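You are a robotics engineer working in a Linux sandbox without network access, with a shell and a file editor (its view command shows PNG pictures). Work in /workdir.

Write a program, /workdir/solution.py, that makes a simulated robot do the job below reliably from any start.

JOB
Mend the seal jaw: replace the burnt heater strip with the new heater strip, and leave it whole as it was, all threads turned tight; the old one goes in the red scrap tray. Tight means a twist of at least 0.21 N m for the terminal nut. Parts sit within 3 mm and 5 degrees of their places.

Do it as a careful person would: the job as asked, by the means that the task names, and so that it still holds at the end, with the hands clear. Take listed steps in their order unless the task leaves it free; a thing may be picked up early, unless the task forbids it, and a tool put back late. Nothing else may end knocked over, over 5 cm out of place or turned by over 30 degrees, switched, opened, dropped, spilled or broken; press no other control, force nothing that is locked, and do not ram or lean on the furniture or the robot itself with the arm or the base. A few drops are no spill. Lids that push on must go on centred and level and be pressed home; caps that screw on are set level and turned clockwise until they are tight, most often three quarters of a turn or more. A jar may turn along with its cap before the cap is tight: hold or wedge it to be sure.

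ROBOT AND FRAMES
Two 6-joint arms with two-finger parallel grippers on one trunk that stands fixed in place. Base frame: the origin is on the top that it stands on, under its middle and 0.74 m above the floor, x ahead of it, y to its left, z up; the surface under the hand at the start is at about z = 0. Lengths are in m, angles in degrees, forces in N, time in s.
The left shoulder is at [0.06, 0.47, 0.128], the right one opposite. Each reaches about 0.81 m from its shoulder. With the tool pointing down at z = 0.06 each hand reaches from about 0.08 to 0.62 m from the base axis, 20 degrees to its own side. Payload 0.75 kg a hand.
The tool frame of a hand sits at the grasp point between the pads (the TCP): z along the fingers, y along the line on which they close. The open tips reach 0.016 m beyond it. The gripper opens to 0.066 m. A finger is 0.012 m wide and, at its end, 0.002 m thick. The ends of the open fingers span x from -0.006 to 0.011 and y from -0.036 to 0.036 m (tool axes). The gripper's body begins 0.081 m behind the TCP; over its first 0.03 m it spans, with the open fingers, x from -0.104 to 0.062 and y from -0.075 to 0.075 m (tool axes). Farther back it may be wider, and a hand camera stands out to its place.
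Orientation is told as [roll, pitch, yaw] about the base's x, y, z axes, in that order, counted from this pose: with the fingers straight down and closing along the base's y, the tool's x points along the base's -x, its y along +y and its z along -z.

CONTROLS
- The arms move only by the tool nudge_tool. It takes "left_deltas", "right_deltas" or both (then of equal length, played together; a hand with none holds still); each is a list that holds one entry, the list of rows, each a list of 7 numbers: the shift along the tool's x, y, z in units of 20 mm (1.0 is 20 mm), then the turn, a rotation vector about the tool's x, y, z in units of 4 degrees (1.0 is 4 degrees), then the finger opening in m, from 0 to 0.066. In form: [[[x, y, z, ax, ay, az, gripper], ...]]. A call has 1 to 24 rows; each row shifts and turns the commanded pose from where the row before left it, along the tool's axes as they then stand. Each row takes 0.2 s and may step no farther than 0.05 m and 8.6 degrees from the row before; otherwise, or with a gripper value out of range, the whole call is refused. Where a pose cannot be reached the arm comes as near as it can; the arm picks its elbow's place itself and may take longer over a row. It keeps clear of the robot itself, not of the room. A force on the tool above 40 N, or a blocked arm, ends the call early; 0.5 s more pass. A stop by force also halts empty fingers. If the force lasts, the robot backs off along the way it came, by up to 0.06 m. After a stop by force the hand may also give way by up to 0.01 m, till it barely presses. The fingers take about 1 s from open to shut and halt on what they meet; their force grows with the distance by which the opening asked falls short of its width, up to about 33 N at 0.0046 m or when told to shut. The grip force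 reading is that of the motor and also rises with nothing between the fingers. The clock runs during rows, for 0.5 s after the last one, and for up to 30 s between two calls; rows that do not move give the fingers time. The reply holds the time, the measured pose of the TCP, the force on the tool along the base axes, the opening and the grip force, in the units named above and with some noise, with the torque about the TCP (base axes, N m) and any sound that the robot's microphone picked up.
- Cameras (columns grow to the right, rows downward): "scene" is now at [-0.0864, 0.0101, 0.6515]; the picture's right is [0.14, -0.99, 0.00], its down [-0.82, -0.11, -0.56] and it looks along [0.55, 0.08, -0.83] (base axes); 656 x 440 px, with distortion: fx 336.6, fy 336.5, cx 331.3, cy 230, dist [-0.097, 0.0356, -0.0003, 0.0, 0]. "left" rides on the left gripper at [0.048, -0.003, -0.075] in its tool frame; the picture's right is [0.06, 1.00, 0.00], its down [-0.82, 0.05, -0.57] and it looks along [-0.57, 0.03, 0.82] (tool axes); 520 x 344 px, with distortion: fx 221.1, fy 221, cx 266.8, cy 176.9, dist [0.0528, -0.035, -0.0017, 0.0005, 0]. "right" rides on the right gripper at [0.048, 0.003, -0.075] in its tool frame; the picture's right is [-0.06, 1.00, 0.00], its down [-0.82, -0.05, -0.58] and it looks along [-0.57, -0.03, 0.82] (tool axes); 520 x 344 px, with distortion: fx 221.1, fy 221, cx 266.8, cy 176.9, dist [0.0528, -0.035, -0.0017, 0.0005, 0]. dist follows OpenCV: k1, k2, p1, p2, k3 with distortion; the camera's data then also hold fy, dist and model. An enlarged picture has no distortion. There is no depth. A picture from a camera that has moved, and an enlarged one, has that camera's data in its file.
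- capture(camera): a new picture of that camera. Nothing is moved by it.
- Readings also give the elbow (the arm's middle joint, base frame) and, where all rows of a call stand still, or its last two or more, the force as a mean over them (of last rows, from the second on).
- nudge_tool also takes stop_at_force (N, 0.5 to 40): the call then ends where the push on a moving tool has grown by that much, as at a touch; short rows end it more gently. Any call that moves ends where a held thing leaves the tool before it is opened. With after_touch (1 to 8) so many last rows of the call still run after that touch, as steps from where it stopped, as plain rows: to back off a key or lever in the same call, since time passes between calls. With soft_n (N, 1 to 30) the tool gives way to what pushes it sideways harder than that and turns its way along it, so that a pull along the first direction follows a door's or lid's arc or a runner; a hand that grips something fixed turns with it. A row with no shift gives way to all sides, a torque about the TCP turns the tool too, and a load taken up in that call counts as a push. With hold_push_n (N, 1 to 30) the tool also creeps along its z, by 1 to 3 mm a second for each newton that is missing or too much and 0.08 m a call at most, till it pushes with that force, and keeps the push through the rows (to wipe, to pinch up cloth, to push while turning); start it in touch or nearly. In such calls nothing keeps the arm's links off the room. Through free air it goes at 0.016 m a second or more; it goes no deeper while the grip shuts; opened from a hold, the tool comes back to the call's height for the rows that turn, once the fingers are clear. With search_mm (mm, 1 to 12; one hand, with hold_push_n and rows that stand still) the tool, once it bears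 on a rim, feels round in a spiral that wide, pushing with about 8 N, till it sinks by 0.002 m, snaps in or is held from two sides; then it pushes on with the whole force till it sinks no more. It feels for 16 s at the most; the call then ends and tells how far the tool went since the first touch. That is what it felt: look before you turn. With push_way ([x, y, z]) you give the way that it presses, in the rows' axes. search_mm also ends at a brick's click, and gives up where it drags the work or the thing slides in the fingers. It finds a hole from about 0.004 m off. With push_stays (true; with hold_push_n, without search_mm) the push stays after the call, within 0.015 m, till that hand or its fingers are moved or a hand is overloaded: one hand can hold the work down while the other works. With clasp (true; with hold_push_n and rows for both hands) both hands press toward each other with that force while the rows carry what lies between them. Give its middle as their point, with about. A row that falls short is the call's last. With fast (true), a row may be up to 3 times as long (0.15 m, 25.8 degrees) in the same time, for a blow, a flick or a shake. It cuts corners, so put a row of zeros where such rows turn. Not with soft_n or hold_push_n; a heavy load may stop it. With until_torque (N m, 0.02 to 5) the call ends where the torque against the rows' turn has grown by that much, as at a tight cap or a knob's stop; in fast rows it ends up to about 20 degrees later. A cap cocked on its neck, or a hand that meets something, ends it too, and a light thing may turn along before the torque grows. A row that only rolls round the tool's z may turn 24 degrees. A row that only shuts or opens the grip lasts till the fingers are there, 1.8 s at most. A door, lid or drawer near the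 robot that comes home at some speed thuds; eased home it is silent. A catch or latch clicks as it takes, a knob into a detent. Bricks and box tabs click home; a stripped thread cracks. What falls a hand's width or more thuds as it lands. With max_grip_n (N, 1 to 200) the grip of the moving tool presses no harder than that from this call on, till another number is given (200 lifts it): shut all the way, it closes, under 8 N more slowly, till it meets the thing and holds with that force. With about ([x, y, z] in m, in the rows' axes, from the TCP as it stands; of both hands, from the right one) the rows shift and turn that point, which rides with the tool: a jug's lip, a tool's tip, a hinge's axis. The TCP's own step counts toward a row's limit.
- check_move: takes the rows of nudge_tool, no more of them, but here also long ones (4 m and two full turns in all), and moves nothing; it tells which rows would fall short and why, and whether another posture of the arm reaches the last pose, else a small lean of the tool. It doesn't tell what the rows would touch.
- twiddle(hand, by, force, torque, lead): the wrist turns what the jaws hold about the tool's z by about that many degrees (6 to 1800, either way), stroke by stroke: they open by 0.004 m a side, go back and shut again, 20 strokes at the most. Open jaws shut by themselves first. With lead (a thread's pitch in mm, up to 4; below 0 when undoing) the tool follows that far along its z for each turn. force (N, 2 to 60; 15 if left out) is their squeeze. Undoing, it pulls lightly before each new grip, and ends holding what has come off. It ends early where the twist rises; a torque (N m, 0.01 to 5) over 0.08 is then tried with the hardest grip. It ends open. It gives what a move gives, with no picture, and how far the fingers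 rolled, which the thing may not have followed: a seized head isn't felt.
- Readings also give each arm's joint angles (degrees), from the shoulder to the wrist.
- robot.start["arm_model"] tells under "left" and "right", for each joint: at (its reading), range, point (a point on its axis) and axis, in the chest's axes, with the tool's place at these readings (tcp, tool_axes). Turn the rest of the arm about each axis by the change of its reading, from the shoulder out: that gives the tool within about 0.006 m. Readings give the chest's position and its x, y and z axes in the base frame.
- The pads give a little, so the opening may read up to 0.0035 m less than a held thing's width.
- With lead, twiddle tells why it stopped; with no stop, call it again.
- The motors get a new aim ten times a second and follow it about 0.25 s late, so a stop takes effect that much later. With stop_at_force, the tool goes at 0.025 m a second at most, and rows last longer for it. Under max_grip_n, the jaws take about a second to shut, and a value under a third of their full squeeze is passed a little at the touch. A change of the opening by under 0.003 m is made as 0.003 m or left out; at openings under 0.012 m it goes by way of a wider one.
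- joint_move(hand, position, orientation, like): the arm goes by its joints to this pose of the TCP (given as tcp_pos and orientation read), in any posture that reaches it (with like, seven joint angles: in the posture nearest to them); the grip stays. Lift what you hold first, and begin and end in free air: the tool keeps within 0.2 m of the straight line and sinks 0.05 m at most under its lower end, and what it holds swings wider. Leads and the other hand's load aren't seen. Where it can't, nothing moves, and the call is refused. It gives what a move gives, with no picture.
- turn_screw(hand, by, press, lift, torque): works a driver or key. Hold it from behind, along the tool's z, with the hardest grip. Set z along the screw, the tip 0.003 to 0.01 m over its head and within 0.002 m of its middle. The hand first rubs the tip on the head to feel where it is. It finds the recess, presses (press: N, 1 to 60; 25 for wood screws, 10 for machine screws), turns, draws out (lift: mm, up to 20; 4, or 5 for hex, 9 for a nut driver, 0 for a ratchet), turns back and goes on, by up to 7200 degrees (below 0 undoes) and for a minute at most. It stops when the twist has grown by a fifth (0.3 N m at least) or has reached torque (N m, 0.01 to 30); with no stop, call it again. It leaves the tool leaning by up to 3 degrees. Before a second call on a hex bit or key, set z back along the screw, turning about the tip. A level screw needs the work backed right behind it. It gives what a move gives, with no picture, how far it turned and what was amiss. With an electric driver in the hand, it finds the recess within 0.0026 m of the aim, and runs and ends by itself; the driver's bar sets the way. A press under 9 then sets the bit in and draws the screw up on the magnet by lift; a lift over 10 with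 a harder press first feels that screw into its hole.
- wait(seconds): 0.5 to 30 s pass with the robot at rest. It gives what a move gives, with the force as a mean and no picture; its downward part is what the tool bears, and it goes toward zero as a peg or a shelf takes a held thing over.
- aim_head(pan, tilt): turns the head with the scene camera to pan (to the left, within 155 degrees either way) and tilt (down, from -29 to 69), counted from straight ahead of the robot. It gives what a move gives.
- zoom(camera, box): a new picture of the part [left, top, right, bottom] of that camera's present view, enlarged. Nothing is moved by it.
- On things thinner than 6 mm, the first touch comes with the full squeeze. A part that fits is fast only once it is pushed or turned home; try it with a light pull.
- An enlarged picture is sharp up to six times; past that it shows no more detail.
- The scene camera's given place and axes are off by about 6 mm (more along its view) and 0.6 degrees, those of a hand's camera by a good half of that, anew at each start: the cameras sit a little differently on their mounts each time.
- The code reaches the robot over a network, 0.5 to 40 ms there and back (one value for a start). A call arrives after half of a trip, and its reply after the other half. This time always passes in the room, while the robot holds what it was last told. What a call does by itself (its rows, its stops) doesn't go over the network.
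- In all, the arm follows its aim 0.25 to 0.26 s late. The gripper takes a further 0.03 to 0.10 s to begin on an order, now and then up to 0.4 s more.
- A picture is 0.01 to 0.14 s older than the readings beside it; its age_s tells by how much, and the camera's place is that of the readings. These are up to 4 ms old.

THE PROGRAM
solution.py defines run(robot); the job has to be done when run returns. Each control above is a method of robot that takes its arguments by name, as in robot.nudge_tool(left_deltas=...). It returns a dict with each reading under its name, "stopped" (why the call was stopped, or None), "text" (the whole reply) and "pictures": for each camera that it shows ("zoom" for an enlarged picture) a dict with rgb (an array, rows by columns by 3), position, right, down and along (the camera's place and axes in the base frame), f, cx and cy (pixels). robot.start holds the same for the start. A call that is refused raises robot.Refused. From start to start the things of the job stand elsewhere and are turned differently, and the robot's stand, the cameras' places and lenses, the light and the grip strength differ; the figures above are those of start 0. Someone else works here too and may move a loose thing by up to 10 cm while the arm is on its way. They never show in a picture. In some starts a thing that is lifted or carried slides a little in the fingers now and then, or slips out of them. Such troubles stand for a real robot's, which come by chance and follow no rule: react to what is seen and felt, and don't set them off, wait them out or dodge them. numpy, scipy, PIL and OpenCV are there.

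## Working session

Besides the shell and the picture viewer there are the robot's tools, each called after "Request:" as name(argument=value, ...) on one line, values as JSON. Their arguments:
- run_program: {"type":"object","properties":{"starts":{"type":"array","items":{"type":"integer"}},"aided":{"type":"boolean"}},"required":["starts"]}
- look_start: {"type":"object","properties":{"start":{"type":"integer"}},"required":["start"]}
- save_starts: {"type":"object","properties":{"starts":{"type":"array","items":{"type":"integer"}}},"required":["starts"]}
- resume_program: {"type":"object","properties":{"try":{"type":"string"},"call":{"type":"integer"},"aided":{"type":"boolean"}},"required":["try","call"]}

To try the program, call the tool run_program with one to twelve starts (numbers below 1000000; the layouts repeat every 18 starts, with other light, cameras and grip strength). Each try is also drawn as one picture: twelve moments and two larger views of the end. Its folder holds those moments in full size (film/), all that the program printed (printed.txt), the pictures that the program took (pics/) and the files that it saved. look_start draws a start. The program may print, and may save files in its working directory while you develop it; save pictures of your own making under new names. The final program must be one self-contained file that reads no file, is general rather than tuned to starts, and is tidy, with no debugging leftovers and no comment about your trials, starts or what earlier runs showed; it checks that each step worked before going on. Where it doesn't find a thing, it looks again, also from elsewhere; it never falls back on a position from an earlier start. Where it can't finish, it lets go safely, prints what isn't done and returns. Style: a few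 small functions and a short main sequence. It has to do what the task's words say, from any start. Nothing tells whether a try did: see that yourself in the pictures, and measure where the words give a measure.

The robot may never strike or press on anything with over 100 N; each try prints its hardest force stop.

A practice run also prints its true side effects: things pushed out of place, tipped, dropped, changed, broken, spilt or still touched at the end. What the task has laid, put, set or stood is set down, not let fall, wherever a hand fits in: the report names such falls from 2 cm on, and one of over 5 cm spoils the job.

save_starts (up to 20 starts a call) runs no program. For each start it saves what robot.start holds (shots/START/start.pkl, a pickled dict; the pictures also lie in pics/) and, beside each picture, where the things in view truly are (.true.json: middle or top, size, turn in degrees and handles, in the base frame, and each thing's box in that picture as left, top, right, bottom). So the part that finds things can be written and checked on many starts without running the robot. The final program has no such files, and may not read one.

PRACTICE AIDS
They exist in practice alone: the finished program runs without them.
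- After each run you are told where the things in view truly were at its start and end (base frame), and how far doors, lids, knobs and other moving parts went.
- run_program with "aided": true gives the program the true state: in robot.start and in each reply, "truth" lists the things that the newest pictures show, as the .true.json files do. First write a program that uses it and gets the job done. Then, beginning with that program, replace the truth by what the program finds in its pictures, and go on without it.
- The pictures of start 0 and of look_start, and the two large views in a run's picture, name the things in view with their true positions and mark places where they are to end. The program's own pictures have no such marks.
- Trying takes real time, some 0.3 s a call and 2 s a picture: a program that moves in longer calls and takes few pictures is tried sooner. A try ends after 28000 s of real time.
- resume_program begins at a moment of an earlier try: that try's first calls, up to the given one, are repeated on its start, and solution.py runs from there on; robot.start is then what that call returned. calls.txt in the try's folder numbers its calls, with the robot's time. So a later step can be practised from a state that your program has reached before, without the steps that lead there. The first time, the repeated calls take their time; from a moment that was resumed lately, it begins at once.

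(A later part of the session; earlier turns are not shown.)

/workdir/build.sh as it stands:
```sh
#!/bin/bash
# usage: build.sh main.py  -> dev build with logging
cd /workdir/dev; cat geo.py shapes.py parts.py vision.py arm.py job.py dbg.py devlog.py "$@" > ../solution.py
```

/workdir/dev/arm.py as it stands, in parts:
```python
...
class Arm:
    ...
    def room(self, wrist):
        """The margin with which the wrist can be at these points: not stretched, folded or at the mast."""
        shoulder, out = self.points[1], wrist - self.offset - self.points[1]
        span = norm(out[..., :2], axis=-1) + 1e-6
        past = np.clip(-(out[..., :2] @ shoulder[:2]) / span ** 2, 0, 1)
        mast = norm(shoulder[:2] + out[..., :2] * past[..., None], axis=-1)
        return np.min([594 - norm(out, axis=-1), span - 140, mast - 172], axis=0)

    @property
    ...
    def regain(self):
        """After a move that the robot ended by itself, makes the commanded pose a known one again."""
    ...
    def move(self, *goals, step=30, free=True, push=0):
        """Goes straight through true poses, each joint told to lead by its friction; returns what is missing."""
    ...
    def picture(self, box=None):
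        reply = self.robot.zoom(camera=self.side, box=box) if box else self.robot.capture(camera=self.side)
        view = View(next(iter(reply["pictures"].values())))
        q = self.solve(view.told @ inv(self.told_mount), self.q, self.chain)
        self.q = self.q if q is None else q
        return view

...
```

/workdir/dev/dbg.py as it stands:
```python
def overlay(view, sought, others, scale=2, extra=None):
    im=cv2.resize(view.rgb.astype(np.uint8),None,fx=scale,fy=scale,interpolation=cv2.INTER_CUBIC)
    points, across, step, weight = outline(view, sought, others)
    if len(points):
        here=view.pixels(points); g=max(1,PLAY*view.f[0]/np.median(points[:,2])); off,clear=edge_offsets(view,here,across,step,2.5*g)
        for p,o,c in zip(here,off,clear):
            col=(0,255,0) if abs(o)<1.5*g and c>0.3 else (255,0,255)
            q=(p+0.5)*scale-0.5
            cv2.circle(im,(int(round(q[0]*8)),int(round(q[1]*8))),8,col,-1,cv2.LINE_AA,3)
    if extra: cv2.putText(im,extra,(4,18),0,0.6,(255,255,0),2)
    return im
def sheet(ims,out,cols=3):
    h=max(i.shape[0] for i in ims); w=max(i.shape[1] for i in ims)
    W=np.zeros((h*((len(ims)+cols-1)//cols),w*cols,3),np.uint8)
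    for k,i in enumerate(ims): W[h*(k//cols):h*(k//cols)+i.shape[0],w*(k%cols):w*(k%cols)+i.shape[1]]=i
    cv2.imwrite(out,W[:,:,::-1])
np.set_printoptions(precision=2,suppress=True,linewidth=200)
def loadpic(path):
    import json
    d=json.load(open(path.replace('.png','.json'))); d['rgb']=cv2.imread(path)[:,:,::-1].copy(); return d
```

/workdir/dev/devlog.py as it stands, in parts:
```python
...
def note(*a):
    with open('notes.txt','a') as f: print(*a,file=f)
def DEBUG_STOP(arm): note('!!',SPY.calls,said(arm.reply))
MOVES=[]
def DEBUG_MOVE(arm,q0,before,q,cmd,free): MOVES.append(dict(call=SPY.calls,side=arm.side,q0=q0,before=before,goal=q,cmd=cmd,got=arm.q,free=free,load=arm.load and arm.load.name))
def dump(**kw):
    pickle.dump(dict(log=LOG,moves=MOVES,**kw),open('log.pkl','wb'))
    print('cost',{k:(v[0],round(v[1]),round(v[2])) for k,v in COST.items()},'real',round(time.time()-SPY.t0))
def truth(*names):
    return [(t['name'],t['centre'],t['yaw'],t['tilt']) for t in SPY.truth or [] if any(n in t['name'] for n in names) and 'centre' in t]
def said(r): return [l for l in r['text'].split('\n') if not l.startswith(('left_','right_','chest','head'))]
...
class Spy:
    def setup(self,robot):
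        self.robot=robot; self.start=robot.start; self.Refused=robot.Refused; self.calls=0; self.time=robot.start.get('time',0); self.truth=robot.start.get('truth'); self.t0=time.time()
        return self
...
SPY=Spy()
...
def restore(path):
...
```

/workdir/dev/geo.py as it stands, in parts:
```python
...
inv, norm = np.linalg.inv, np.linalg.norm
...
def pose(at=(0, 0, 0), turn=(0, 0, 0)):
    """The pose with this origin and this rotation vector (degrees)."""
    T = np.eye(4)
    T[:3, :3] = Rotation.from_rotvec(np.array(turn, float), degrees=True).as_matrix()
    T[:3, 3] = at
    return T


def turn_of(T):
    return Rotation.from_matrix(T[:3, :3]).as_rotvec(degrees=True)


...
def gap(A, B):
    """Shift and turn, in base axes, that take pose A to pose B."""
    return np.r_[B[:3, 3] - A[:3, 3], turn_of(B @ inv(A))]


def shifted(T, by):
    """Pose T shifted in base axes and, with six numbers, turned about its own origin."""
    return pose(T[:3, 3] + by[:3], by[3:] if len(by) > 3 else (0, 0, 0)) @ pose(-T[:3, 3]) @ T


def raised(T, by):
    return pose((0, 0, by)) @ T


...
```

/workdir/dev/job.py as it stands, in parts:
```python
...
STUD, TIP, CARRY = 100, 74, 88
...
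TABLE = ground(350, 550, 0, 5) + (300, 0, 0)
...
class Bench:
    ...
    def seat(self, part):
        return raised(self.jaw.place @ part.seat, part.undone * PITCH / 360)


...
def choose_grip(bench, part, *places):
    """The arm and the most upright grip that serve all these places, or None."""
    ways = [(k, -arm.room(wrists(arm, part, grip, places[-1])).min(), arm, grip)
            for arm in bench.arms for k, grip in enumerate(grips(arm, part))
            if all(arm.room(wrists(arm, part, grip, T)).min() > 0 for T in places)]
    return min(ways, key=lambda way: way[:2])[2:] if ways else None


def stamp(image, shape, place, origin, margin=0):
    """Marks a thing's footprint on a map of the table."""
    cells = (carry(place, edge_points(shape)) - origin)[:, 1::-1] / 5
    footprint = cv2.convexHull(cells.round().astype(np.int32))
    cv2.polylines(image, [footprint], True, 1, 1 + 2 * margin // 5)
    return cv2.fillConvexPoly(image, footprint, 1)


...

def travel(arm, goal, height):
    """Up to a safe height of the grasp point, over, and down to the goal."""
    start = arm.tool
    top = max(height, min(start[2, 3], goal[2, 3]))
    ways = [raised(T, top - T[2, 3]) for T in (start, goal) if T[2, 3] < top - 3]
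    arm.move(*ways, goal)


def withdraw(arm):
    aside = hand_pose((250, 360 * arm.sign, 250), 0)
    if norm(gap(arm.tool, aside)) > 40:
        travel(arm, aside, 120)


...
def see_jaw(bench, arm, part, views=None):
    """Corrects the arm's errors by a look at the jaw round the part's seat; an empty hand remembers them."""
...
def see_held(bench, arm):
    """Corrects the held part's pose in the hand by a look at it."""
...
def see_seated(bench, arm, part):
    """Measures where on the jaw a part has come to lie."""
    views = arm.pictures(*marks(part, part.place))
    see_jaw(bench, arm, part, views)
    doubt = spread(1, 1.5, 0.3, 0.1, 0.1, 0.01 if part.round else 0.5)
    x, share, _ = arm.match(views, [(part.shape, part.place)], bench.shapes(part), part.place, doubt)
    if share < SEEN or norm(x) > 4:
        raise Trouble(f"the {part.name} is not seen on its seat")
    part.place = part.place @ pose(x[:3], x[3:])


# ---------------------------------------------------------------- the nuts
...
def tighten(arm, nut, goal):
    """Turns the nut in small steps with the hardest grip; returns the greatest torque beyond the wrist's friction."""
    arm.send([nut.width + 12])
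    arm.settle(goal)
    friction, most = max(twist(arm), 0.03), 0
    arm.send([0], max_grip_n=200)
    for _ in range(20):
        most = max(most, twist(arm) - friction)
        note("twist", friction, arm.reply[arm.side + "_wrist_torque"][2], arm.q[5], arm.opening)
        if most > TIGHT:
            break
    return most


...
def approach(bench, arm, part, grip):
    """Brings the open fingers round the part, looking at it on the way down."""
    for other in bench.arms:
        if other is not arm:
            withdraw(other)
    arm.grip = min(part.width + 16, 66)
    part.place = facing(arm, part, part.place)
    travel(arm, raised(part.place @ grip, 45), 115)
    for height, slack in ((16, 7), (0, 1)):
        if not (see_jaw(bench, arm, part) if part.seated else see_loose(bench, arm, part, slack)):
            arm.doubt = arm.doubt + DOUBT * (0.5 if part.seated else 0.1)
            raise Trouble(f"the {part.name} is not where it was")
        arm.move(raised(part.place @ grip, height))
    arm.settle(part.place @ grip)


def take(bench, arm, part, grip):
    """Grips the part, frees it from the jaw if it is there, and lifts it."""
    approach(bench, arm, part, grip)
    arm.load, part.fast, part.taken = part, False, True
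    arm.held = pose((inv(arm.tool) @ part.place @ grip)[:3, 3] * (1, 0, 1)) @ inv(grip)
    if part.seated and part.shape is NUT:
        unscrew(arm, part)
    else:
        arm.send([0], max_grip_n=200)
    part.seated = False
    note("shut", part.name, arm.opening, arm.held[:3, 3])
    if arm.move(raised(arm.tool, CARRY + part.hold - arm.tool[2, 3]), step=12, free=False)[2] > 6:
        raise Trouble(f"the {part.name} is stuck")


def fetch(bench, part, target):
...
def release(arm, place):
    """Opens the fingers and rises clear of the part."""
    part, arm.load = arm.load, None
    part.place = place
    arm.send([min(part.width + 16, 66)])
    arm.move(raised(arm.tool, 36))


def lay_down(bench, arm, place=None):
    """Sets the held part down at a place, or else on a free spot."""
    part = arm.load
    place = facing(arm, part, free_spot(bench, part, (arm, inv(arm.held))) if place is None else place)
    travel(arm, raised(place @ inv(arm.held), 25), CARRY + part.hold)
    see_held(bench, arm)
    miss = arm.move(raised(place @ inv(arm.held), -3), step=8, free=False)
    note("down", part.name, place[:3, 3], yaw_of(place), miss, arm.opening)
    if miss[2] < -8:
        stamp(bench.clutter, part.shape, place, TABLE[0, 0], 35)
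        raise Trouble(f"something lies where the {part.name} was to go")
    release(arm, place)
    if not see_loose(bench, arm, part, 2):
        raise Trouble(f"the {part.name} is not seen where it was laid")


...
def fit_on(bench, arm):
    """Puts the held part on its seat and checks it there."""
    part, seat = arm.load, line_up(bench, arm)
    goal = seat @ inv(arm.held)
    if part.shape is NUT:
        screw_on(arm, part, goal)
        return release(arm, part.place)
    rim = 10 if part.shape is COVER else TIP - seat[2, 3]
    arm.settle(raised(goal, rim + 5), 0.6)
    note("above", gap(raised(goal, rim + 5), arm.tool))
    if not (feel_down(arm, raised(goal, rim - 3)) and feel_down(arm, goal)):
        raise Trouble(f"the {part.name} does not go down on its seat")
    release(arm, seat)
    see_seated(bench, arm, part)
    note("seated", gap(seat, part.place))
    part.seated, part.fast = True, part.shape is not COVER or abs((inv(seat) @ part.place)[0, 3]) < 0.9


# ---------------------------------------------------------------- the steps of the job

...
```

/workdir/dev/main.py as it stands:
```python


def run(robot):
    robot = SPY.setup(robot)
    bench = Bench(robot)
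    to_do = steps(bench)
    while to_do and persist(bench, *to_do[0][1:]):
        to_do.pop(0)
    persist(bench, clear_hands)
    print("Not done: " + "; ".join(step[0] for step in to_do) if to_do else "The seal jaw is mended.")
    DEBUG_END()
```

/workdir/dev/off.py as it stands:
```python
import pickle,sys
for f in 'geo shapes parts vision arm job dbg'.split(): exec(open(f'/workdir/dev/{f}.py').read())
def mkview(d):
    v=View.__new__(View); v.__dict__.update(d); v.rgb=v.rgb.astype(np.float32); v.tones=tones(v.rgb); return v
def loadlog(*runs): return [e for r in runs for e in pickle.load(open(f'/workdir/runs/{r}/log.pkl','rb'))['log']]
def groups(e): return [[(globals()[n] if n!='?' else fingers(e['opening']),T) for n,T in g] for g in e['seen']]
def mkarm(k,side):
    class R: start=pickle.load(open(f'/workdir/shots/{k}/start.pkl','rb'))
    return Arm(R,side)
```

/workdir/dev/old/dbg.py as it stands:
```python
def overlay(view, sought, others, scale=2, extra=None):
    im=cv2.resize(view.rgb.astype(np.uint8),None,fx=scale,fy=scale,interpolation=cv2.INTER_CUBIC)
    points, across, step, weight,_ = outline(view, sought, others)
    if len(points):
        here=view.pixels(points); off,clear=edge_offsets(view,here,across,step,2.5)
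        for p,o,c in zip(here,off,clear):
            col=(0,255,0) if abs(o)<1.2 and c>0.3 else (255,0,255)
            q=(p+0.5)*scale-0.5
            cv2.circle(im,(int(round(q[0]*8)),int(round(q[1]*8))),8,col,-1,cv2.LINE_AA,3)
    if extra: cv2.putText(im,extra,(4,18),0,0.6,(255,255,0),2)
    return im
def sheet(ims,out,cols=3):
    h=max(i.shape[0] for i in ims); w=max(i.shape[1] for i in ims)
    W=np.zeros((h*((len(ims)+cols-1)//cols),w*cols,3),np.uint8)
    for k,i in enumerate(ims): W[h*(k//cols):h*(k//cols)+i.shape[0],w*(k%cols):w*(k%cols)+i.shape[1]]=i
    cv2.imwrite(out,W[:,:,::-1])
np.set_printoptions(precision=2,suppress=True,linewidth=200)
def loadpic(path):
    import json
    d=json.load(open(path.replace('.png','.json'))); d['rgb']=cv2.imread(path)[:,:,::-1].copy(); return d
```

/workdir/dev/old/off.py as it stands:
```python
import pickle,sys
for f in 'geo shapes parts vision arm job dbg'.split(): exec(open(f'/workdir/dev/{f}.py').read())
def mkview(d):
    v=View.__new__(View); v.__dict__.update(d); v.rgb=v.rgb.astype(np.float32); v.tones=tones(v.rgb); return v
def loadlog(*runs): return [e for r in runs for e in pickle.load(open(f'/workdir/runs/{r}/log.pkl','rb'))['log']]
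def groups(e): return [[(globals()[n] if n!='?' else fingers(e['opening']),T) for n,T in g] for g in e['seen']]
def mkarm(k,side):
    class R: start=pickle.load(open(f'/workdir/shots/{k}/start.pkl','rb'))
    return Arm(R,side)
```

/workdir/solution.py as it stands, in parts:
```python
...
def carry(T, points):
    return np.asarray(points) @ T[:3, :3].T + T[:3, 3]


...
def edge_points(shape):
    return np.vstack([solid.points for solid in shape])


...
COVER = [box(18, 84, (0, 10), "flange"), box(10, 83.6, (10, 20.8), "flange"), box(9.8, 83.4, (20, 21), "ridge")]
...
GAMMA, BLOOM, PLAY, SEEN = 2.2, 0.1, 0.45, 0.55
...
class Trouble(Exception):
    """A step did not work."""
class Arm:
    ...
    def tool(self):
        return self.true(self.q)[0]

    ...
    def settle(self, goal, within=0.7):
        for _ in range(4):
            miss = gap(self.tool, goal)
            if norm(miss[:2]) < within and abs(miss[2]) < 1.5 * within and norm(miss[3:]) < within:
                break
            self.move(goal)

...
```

```bash
cd /workdir/dev; grep "^==" ../runs/022_start15/notes.txt | cut -c1-60; python3 - <<'E'
def rep(a,b,n=1):
    global s
    assert s.count(a)>=1,a
    s=s.replace(a,b) if n==0 else s.replace(a,b,n)
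s=open('arm.py').read()
rep('''        """The margin with which the wrist can be at these points: not stretched, folded or at the mast."""
        shoulder, out = self.points[1], wrist - self.offset - self.points[1]
        span = norm(out[..., :2], axis=-1) + 1e-6
        past = np.clip(-(out[..., :2] @ shoulder[:2]) / span ** 2, 0, 1)
        mast = norm(shoulder[:2] + out[..., :2] * past[..., None], axis=-1)
        return np.min([594 - norm(out, axis=-1), span - 140, mast - 172], axis=0)
''','''        """The margin with which the wrist can be at these points: not stretched, folded or swung toward the mast."""
        out = wrist - self.offset - self.points[1]
        swing = out @ (0.975, 0.22 * self.sign, 0)
        return np.min([594 - norm(out, axis=-1), norm(out[..., :2], axis=-1) - 178, swing - 6], axis=0)
''')
open('arm.py','w').write(s)
E
cat s6.py; python3 s6.py
cat > e21.py <<'E'
def run(robot):
    robot=SPY.setup(robot); bench=restore('/workdir/runs/022_start15/state201.pkl'); T=bench.T; part=bench.burnt
    try:
        arm,grip=choose_grip(bench,part,part.place,raised(bench.tray.place,4))
        def tr():
            arm.picture(); return [(t['centre'],t['yaw'],t['tilt']) for t in SPY.truth if 'burnt' in t['name']]
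        def look():
            h=arm.held; ok=see_held(bench,arm); d=gap(h,arm.held); seen=arm.held; arm.held=h; return ok,(inv(h)@seen)[:3,3],turn_of(inv(h)@seen)
        for trial,(dy,soft) in enumerate(((0,0),(0,0),(2,0),(-2,0),(2,1),(-2,1),(0,1))):
            approach(bench,arm,part,grip)
            arm.load=part; arm.held=pose((inv(arm.tool) @ part.place @ grip)[:3, 3] * (1, 0, 1)) @ inv(grip); part.seated=False
            t0=arm.tool; arm.send([0],max_grip_n=200); t1=arm.tool
            print(trial,dy,soft,'shut',gap(part.place@grip,t0),gap(t0,t1)[:3],arm.opening)
            goal=shifted(t1,np.r_[0,dy,28])
            if soft:
                send=arm.send; arm.send=lambda aims,**o: send(aims,soft_n=1,**o)
            try: miss=arm.move(goal,step=12,free=False)
            except Trouble as e: print(e,said(arm.reply)); miss=None
            if soft: del arm.send; print(said(arm.reply))
            print('   went',gap(t1,arm.tool),'force',arm.reply[arm.side+'_ft_force'],tr(),look())
            if soft: arm.regain()
            miss=arm.move(t1,step=12,free=False,push=3); print('   back',gap(t1,arm.tool))
            release(arm,bench.seat(part)); part.seated=True; print('   ',tr())
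    finally:
        dump()
E
cd ..; ./build.sh e21.py
```

```text
== 10 t=10.4 prepare  []
== 15 t=11.9 survey  []
== 67 t=138.1 take_off left nut [('terminal nut', [0.258, 0.
== 84 t=156.8 take_off left bush [('ceramic bush', [0.222, 0
== 133 t=263.8 take_off right nut [('terminal nut', [0.258, 
== 152 t=285.2 take_off right bush [('ceramic bush', [0.222,
== 152 t=285.2 bring_near new strip [('new heater strip', [0
== 177 t=310.8 take_off frame [('clamp frame', [0.199, -0.05
== 200 t=332.3 take_off cover [('seal cover', [0.402, -0.052
== 322 t=436.2 clear_hands  []
exec(open('/workdir/dev/off.py').read())
import json,glob
def note(*a): pass
ims=[]
for k in [int(a) for a in sys.argv[1:]] or range(18):
    class R: start=pickle.load(open(f'/workdir/shots/{k}/start.pkl','rb'))
    v=View(R.start['pictures']['scene'])
    T={t['name']:t for t in json.load(open(glob.glob(f'/workdir/shots/{k}/pics/*scene.true.json')[0]))['things'] if 'centre' in t}
    b=Bench(R); flat=lambda t: pose(np.array(t['centre'])*[1000,1000,0],(0,0,t['yaw']+90))
    b.jaw.place=flat(T['clamp frame'])
    for t in b.things: t.place=b.seat(t)
    b.tray.place=flat(T['red scrap tray']); b.new.place=flat(T['new heater strip'])
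    map_clutter(b,v); txt=[]
    d=lambda w: w[0].side[0]+str(int(round(np.degrees(np.arccos(-w[1][2,2])))))
    try:
        seat=b.seat(b.new); w=choose_grip(b,b.new,b.new.place,seat)
        if not w:
            f,w=choose_grip(b,b.new,b.new.place),choose_grip(b,b.new,seat); b.new.place=free_spot(b,b.new,f,w); txt.append('over '+d(f))
        txt.append('new '+d(w))
        for i in (5,3,4,2,1,0):
            p=b.stack[i]; w=choose_grip(b,p,p.place); p.seated=False; p.place=free_spot(b,p,w); txt.append(p.name+' '+d(w))
        txt.append('burnt '+d(choose_grip(b,b.burnt,b.burnt.place,b.tray.place)))
    except Exception as e: txt.append(repr(e))
    print(k,*txt,sep='; ')
    P=carry(inv(v.told),TABLE); im=sample(v.rgb,v.pixels(P.reshape(-1,3)).reshape(*P.shape[:2],2)); im[b.clutter>0]*=(1,0.6,0.6)
    for t in b.stack+[b.new]: im[stamp(np.zeros_like(b.clutter),t.shape,t.place,TABLE[0,0])>0]=(0,0,255) if t is not b.new else (0,255,255)
    im=cv2.resize(im[::-1,::-1].astype(np.uint8),None,fx=2,fy=2); cv2.putText(im,str(k),(4,20),0,0.8,(255,255,0),2); ims.append(im)
sheet(ims,'/workdir/pics/m.png',4)
0; over r0; new l16; left nut l0; left bush l0; right nut r3; right bush r3; frame l16; cover l16; burnt l16
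1; new r0; left nut l0; left bush l0; right nut r0; right bush r0; frame r0; cover r0; burnt l8
2; new r4; left nut l0; left bush l0; right nut r0; right bush r0; frame l0; cover l0; burnt l0
3; new r0; left nut r0; left bush r0; right nut r0; right bush r0; frame r0; cover r0; burnt l8
4; new r0; left nut l0; left bush l0; right nut r0; right bush r0; frame r0; cover r0; burnt l0
5; new r0; left nut l0; left bush l0; right nut r0; right bush r0; frame l0; cover l0; burnt l0
6; new r4; left nut l0; left bush l0; right nut r0; right bush r0; frame l0; cover l0; burnt l0
7; new r0; left nut l0; left bush l0; right nut r0; right bush r0; frame l0; cover l0; burnt l0
8; new r0; left nut l0; left bush l0; right nut r0; right bush r0; frame r0; cover r0; burnt l0
9; new r0; left nut l0; left bush l0; right nut r0; right bush r0; frame r0; cover r0; burnt l16
10; new r0; left nut l0; left bush l0; right nut r0; right bush r0; frame r0; cover r0; burnt l0
11; new r0; left nut l0; left bush l0; right nut r0; right bush r0; frame l0; cover l0; burnt l0
12; new r0; left nut l0; left bush l0; right nut r0; right bush r0; frame l0; cover l0; burnt l0
13; new r0; left nut l0; left bush l0; right nut r0; right bush r0; frame r0; cover r0; burnt l16
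14; new r0; left nut l0; left bush l0; right nut r0; right bush r0; frame l0; cover l0; burnt l0
15; new r0; left nut l0; left bush l0; right nut r0; right bush r0; frame r0; cover r0; burnt l4
16; new r0; left nut l0; left bush l0; right nut r0; right bush r0; frame r0; cover r0; burnt l12
17; new r0; left nut l0; left bush l0; right nut r0; right bush r0; frame r0; cover r0; burnt l12
```

```bash
cd /workdir; sed -i 's/state201/state200/' dev/e21.py; ./build.sh e21.py; sed -n '198,203p' runs/022_start15/calls.txt
```

```text
198 332.3 s capture
199 332.4 s zoom
200 332.4 s zoom
201 337.3 s nudge_tool
202 341.7 s nudge_tool
203 341.7 s capture
```

Request:
resume_program(try="022_start15", call=200, aided=true)

```text
start 15: the program crashed; ended at 364 s after 34 calls; force stops 0; side effects: none; picture: runs/024_start15/film.png
truly, at the start (base frame, m): new heater strip middle [0.315, -0.289, 0.005], turned 125.0 degrees; seal cover middle [0.3, -0.05, 0.047], turned -90.0 degrees; clamp frame middle [0.3, -0.05, 0.05], turned -90.0 degrees; ceramic bush middle [0.3, 0.05, 0.06], turned -90.0 degrees; ceramic bush middle [0.3, -0.15, 0.06], turned -90.0 degrees; terminal nut middle [0.3, 0.05, 0.073], turned -90.0 degrees; terminal nut middle [0.3, -0.15, 0.073], turned -90.0 degrees; red scrap tray top [0.41, 0.23, 0.004], turned -90.0 degrees; red scrap tray middle [0.41, 0.23, 0.015], turned -90.0 degrees; leaflet middle [0.618, 0.029, 0.133], turned -88.0 degrees
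truly, at the end (base frame, m): new heater strip middle [0.315, -0.289, 0.005], turned 125.0 degrees; seal cover middle [0.402, -0.052, 0.011], turned -90.0 degrees; clamp frame middle [0.199, -0.056, 0.004], turned -90.0 degrees; ceramic bush middle [0.222, 0.108, 0.006], turned -90.0 degrees; ceramic bush middle [0.201, -0.225, 0.006], turned -90.0 degrees; terminal nut middle [0.258, 0.158, 0.008], turned -106.0 degrees; terminal nut middle [0.228, -0.28, 0.008], turned 40.0 degrees; burnt heater strip middle [0.299, -0.049, 0.041], turned -90.0 degrees; red scrap tray middle [0.41, 0.23, 0.015], turned -90.0 degrees; leaflet middle [0.618, 0.029, 0.133], turned -88.0 degrees
0 0 0 shut [-0.44  0.37  0.13  0.1   0.08  0.06] [1.68 0.48 0.3 ] 13.299999999999999
   went [-1.05  0.59 21.28  0.51  0.29 -0.01] force [7.9, -16.7, 1.4] [([0.299, -0.049, 0.062], -90.0, 1)] (np.True_, array([ 0.03, -0.2 ,  0.02]), array([ 0.22, -0.01, -0.06]))
   back [-1.31  0.6   0.03  0.01  0.2  -0.02]
    [([0.299, -0.049, 0.041], -90.0, 0)]
1 0 0 shut [ 0.23  0.61  0.42  0.03  0.07 -0.05] [1.19 0.27 2.4 ] 13.299999999999999
the burnt strip is not in the fingers ['time: 364.1']
cost {'nudge_tool': (15, 31, 31), 'capture': (8, 7, 0), 'zoom': (10, 5, 0), 'joint_move': (1, 1, 1)} real 48
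Traceback (most recent call last):
  File "solution.py", line 1178, in run
    print('   went',gap(t1,arm.tool),'force',arm.reply[arm.side+'_ft_force'],tr(),look())
                                                                                  ~~~~^^
  File "solution.py", line 1166, in look
    h=arm.held; ok=see_held(bench,arm); d=gap(h,arm.held); seen=arm.held; arm.held=h; return ok,(inv(h)@seen)[:3,3],turn_of(inv(h)@seen)
                   ~~~~~~~~^^^^^^^^^^^
  File "solution.py", line 780, in see_held
    views, others = arm.pictures(*marks(part, arm.tool @ arm.held)), bench.shapes(part)
                                  ~~~~~^^^^^^^^^^^^^^^^^^^^^^^^^^^
  File "solution.py", line 753, in marks
    return carry(place, [(0, y, 8) for y in ((0,) if thing.round else (-90, 0, 90))])
                                                     ^^^^^^^^^^^
AttributeError: 'NoneType' object has no attribute 'round'
```

```bash
cd /workdir/dev; cp job.py old/job_022.py; python3 - <<'E'
def rep(a,b,n=1):
    global s
    assert s.count(a)>=1,a
    s=s.replace(a,b) if n==0 else s.replace(a,b,n)
s=open('job.py').read()
rep('''def travel(arm, goal, height):
    """Up to a safe height of the grasp point, over, and down to the goal."""
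    start = arm.tool
    top = max(height, min(start[2, 3], goal[2, 3]))
''','''def safe_height(arm):
    """The height of the grasp point at which the fingers and what they hold pass over the jaw."""
    if not arm.load:
        return CARRY + 28
    return CARRY + arm.tool[2, 3] - carry(arm.tool @ arm.held, edge_points(arm.load.shape))[:, 2].min()


def travel(arm, goal):
    """Up to a safe height, over, and down to the goal."""
    start = arm.tool
    top = max(safe_height(arm), min(start[2, 3], goal[2, 3]))
''')
rep('travel(arm, aside, 120)','travel(arm, aside)')
rep('45), 115)','45))')
rep(', CARRY + part.hold)\n',')\n',0)
rep('''    arm.settle(part.place @ grip)


def take(''','''    arm.settle(part.place @ grip)
    if part.hold == 16:
        arm.move(raised(part.place @ grip, -4), free=False)
        note("touch", gap(part.place @ grip, arm.tool))


def lift(arm):
    """Lifts the gripped part, pulling harder where it drags; tells whether it came free."""
    top = raised(arm.tool, safe_height(arm) - arm.tool[2, 3])
    for pull in (0, 4, 8):
        miss = arm.move(top, step=12, free=False, push=-pull)
        note("lift", pull, miss, arm.opening)
        if miss[2] < 4:
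            return True
    return False


def take(''')
rep('''    else:
        arm.send([0], max_grip_n=200)
    part.seated = False
    note("shut", part.name, arm.opening, arm.held[:3, 3])
    if arm.move(raised(arm.tool, CARRY + part.hold - arm.tool[2, 3]), step=12, free=False)[2] > 6:
        raise Trouble(f"the {part.name} is stuck")
''','''    else:
        t0 = arm.tool
        arm.send([0], max_grip_n=200)
        note("shut", part.name, arm.opening, arm.held[:3, 3], gap(t0, arm.tool)[:3])
    low, seated, part.seated = arm.tool, part.seated, False
    if not lift(arm):
        arm.move(low, step=12, free=False, push=5)
        release(arm, part.place)
        part.seated = seated
        raise Trouble(f"the {part.name} is stuck")
    if seated and not part.round:
        see_held(bench, arm)
''')
rep('''    travel(arm, raised(place @ inv(arm.held), 25))
''','''    stamp(bench.clutter, part.shape, place, TABLE[0, 0], 25)
    travel(arm, raised(place @ inv(arm.held), 25))
''')
rep('''        stamp(bench.clutter, part.shape, place, TABLE[0, 0], 35)
''','')
rep('''    release(arm, seat)
    see_seated(bench, arm, part)
    note("seated", gap(seat, part.place))
    part.seated, part.fast = True, part.shape is not COVER or abs((inv(seat) @ part.place)[0, 3]) < 0.9
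''','''    release(arm, seat)
    part.seated = part.shape is not COVER
    if not (see_jaw(bench, arm, part) if part.seated else see_seated(bench, arm, part)):
        raise Trouble(f"the {part.name} is not seen on its seat")
    note("seated", gap(seat, part.place))
    part.seated, part.fast = True, abs((inv(seat) @ part.place)[0, 3]) < 0.9
''')
rep('''    if share < SEEN or norm(x) > 4:
        raise Trouble(f"the {part.name} is not seen on its seat")
    part.place = part.place @ pose(x[:3], x[3:])
''','''    part.place = part.place @ pose(x[:3], x[3:])
    return share > SEEN and norm(x) < 4
''')
open('job.py','w').write(s)
s=open('devlog.py').read()
rep("def DEBUG_STOP(arm): note('!!',SPY.calls,said(arm.reply))","""def DEBUG_STOP(arm):
    note('!!',SPY.calls,said(arm.reply))
    if arm.load and 'left the tool' in arm.reply['text']:
        was=arm.tool@arm.held; arm.picture(); SPY.wait(seconds=1); arm.picture(); SPY.capture(camera='scene')
        note('SLIP',arm.load.name,'from',arm.load.place[:3,3],'at',was[:3,3],'now',truth(arm.load.name.split()[-1]))""")
open('devlog.py','w').write(s)
E
grep -n "travel(" job.py; cd ..; ./build.sh main.py; python3 -c "import ast;ast.parse(open('solution.py').read())"
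```

```text
113:def travel(arm, goal):
124:        travel(arm, aside)
349:    travel(arm, raised(part.place @ grip, 45))
425:    travel(arm, raised(place @ inv(arm.held), 25))
452:    travel(arm, raised(seat @ inv(arm.held), CARRY - seat[2, 3]))
510:        travel(arm, raised(facing(arm, part, bed) @ inv(arm.held), 70))
```

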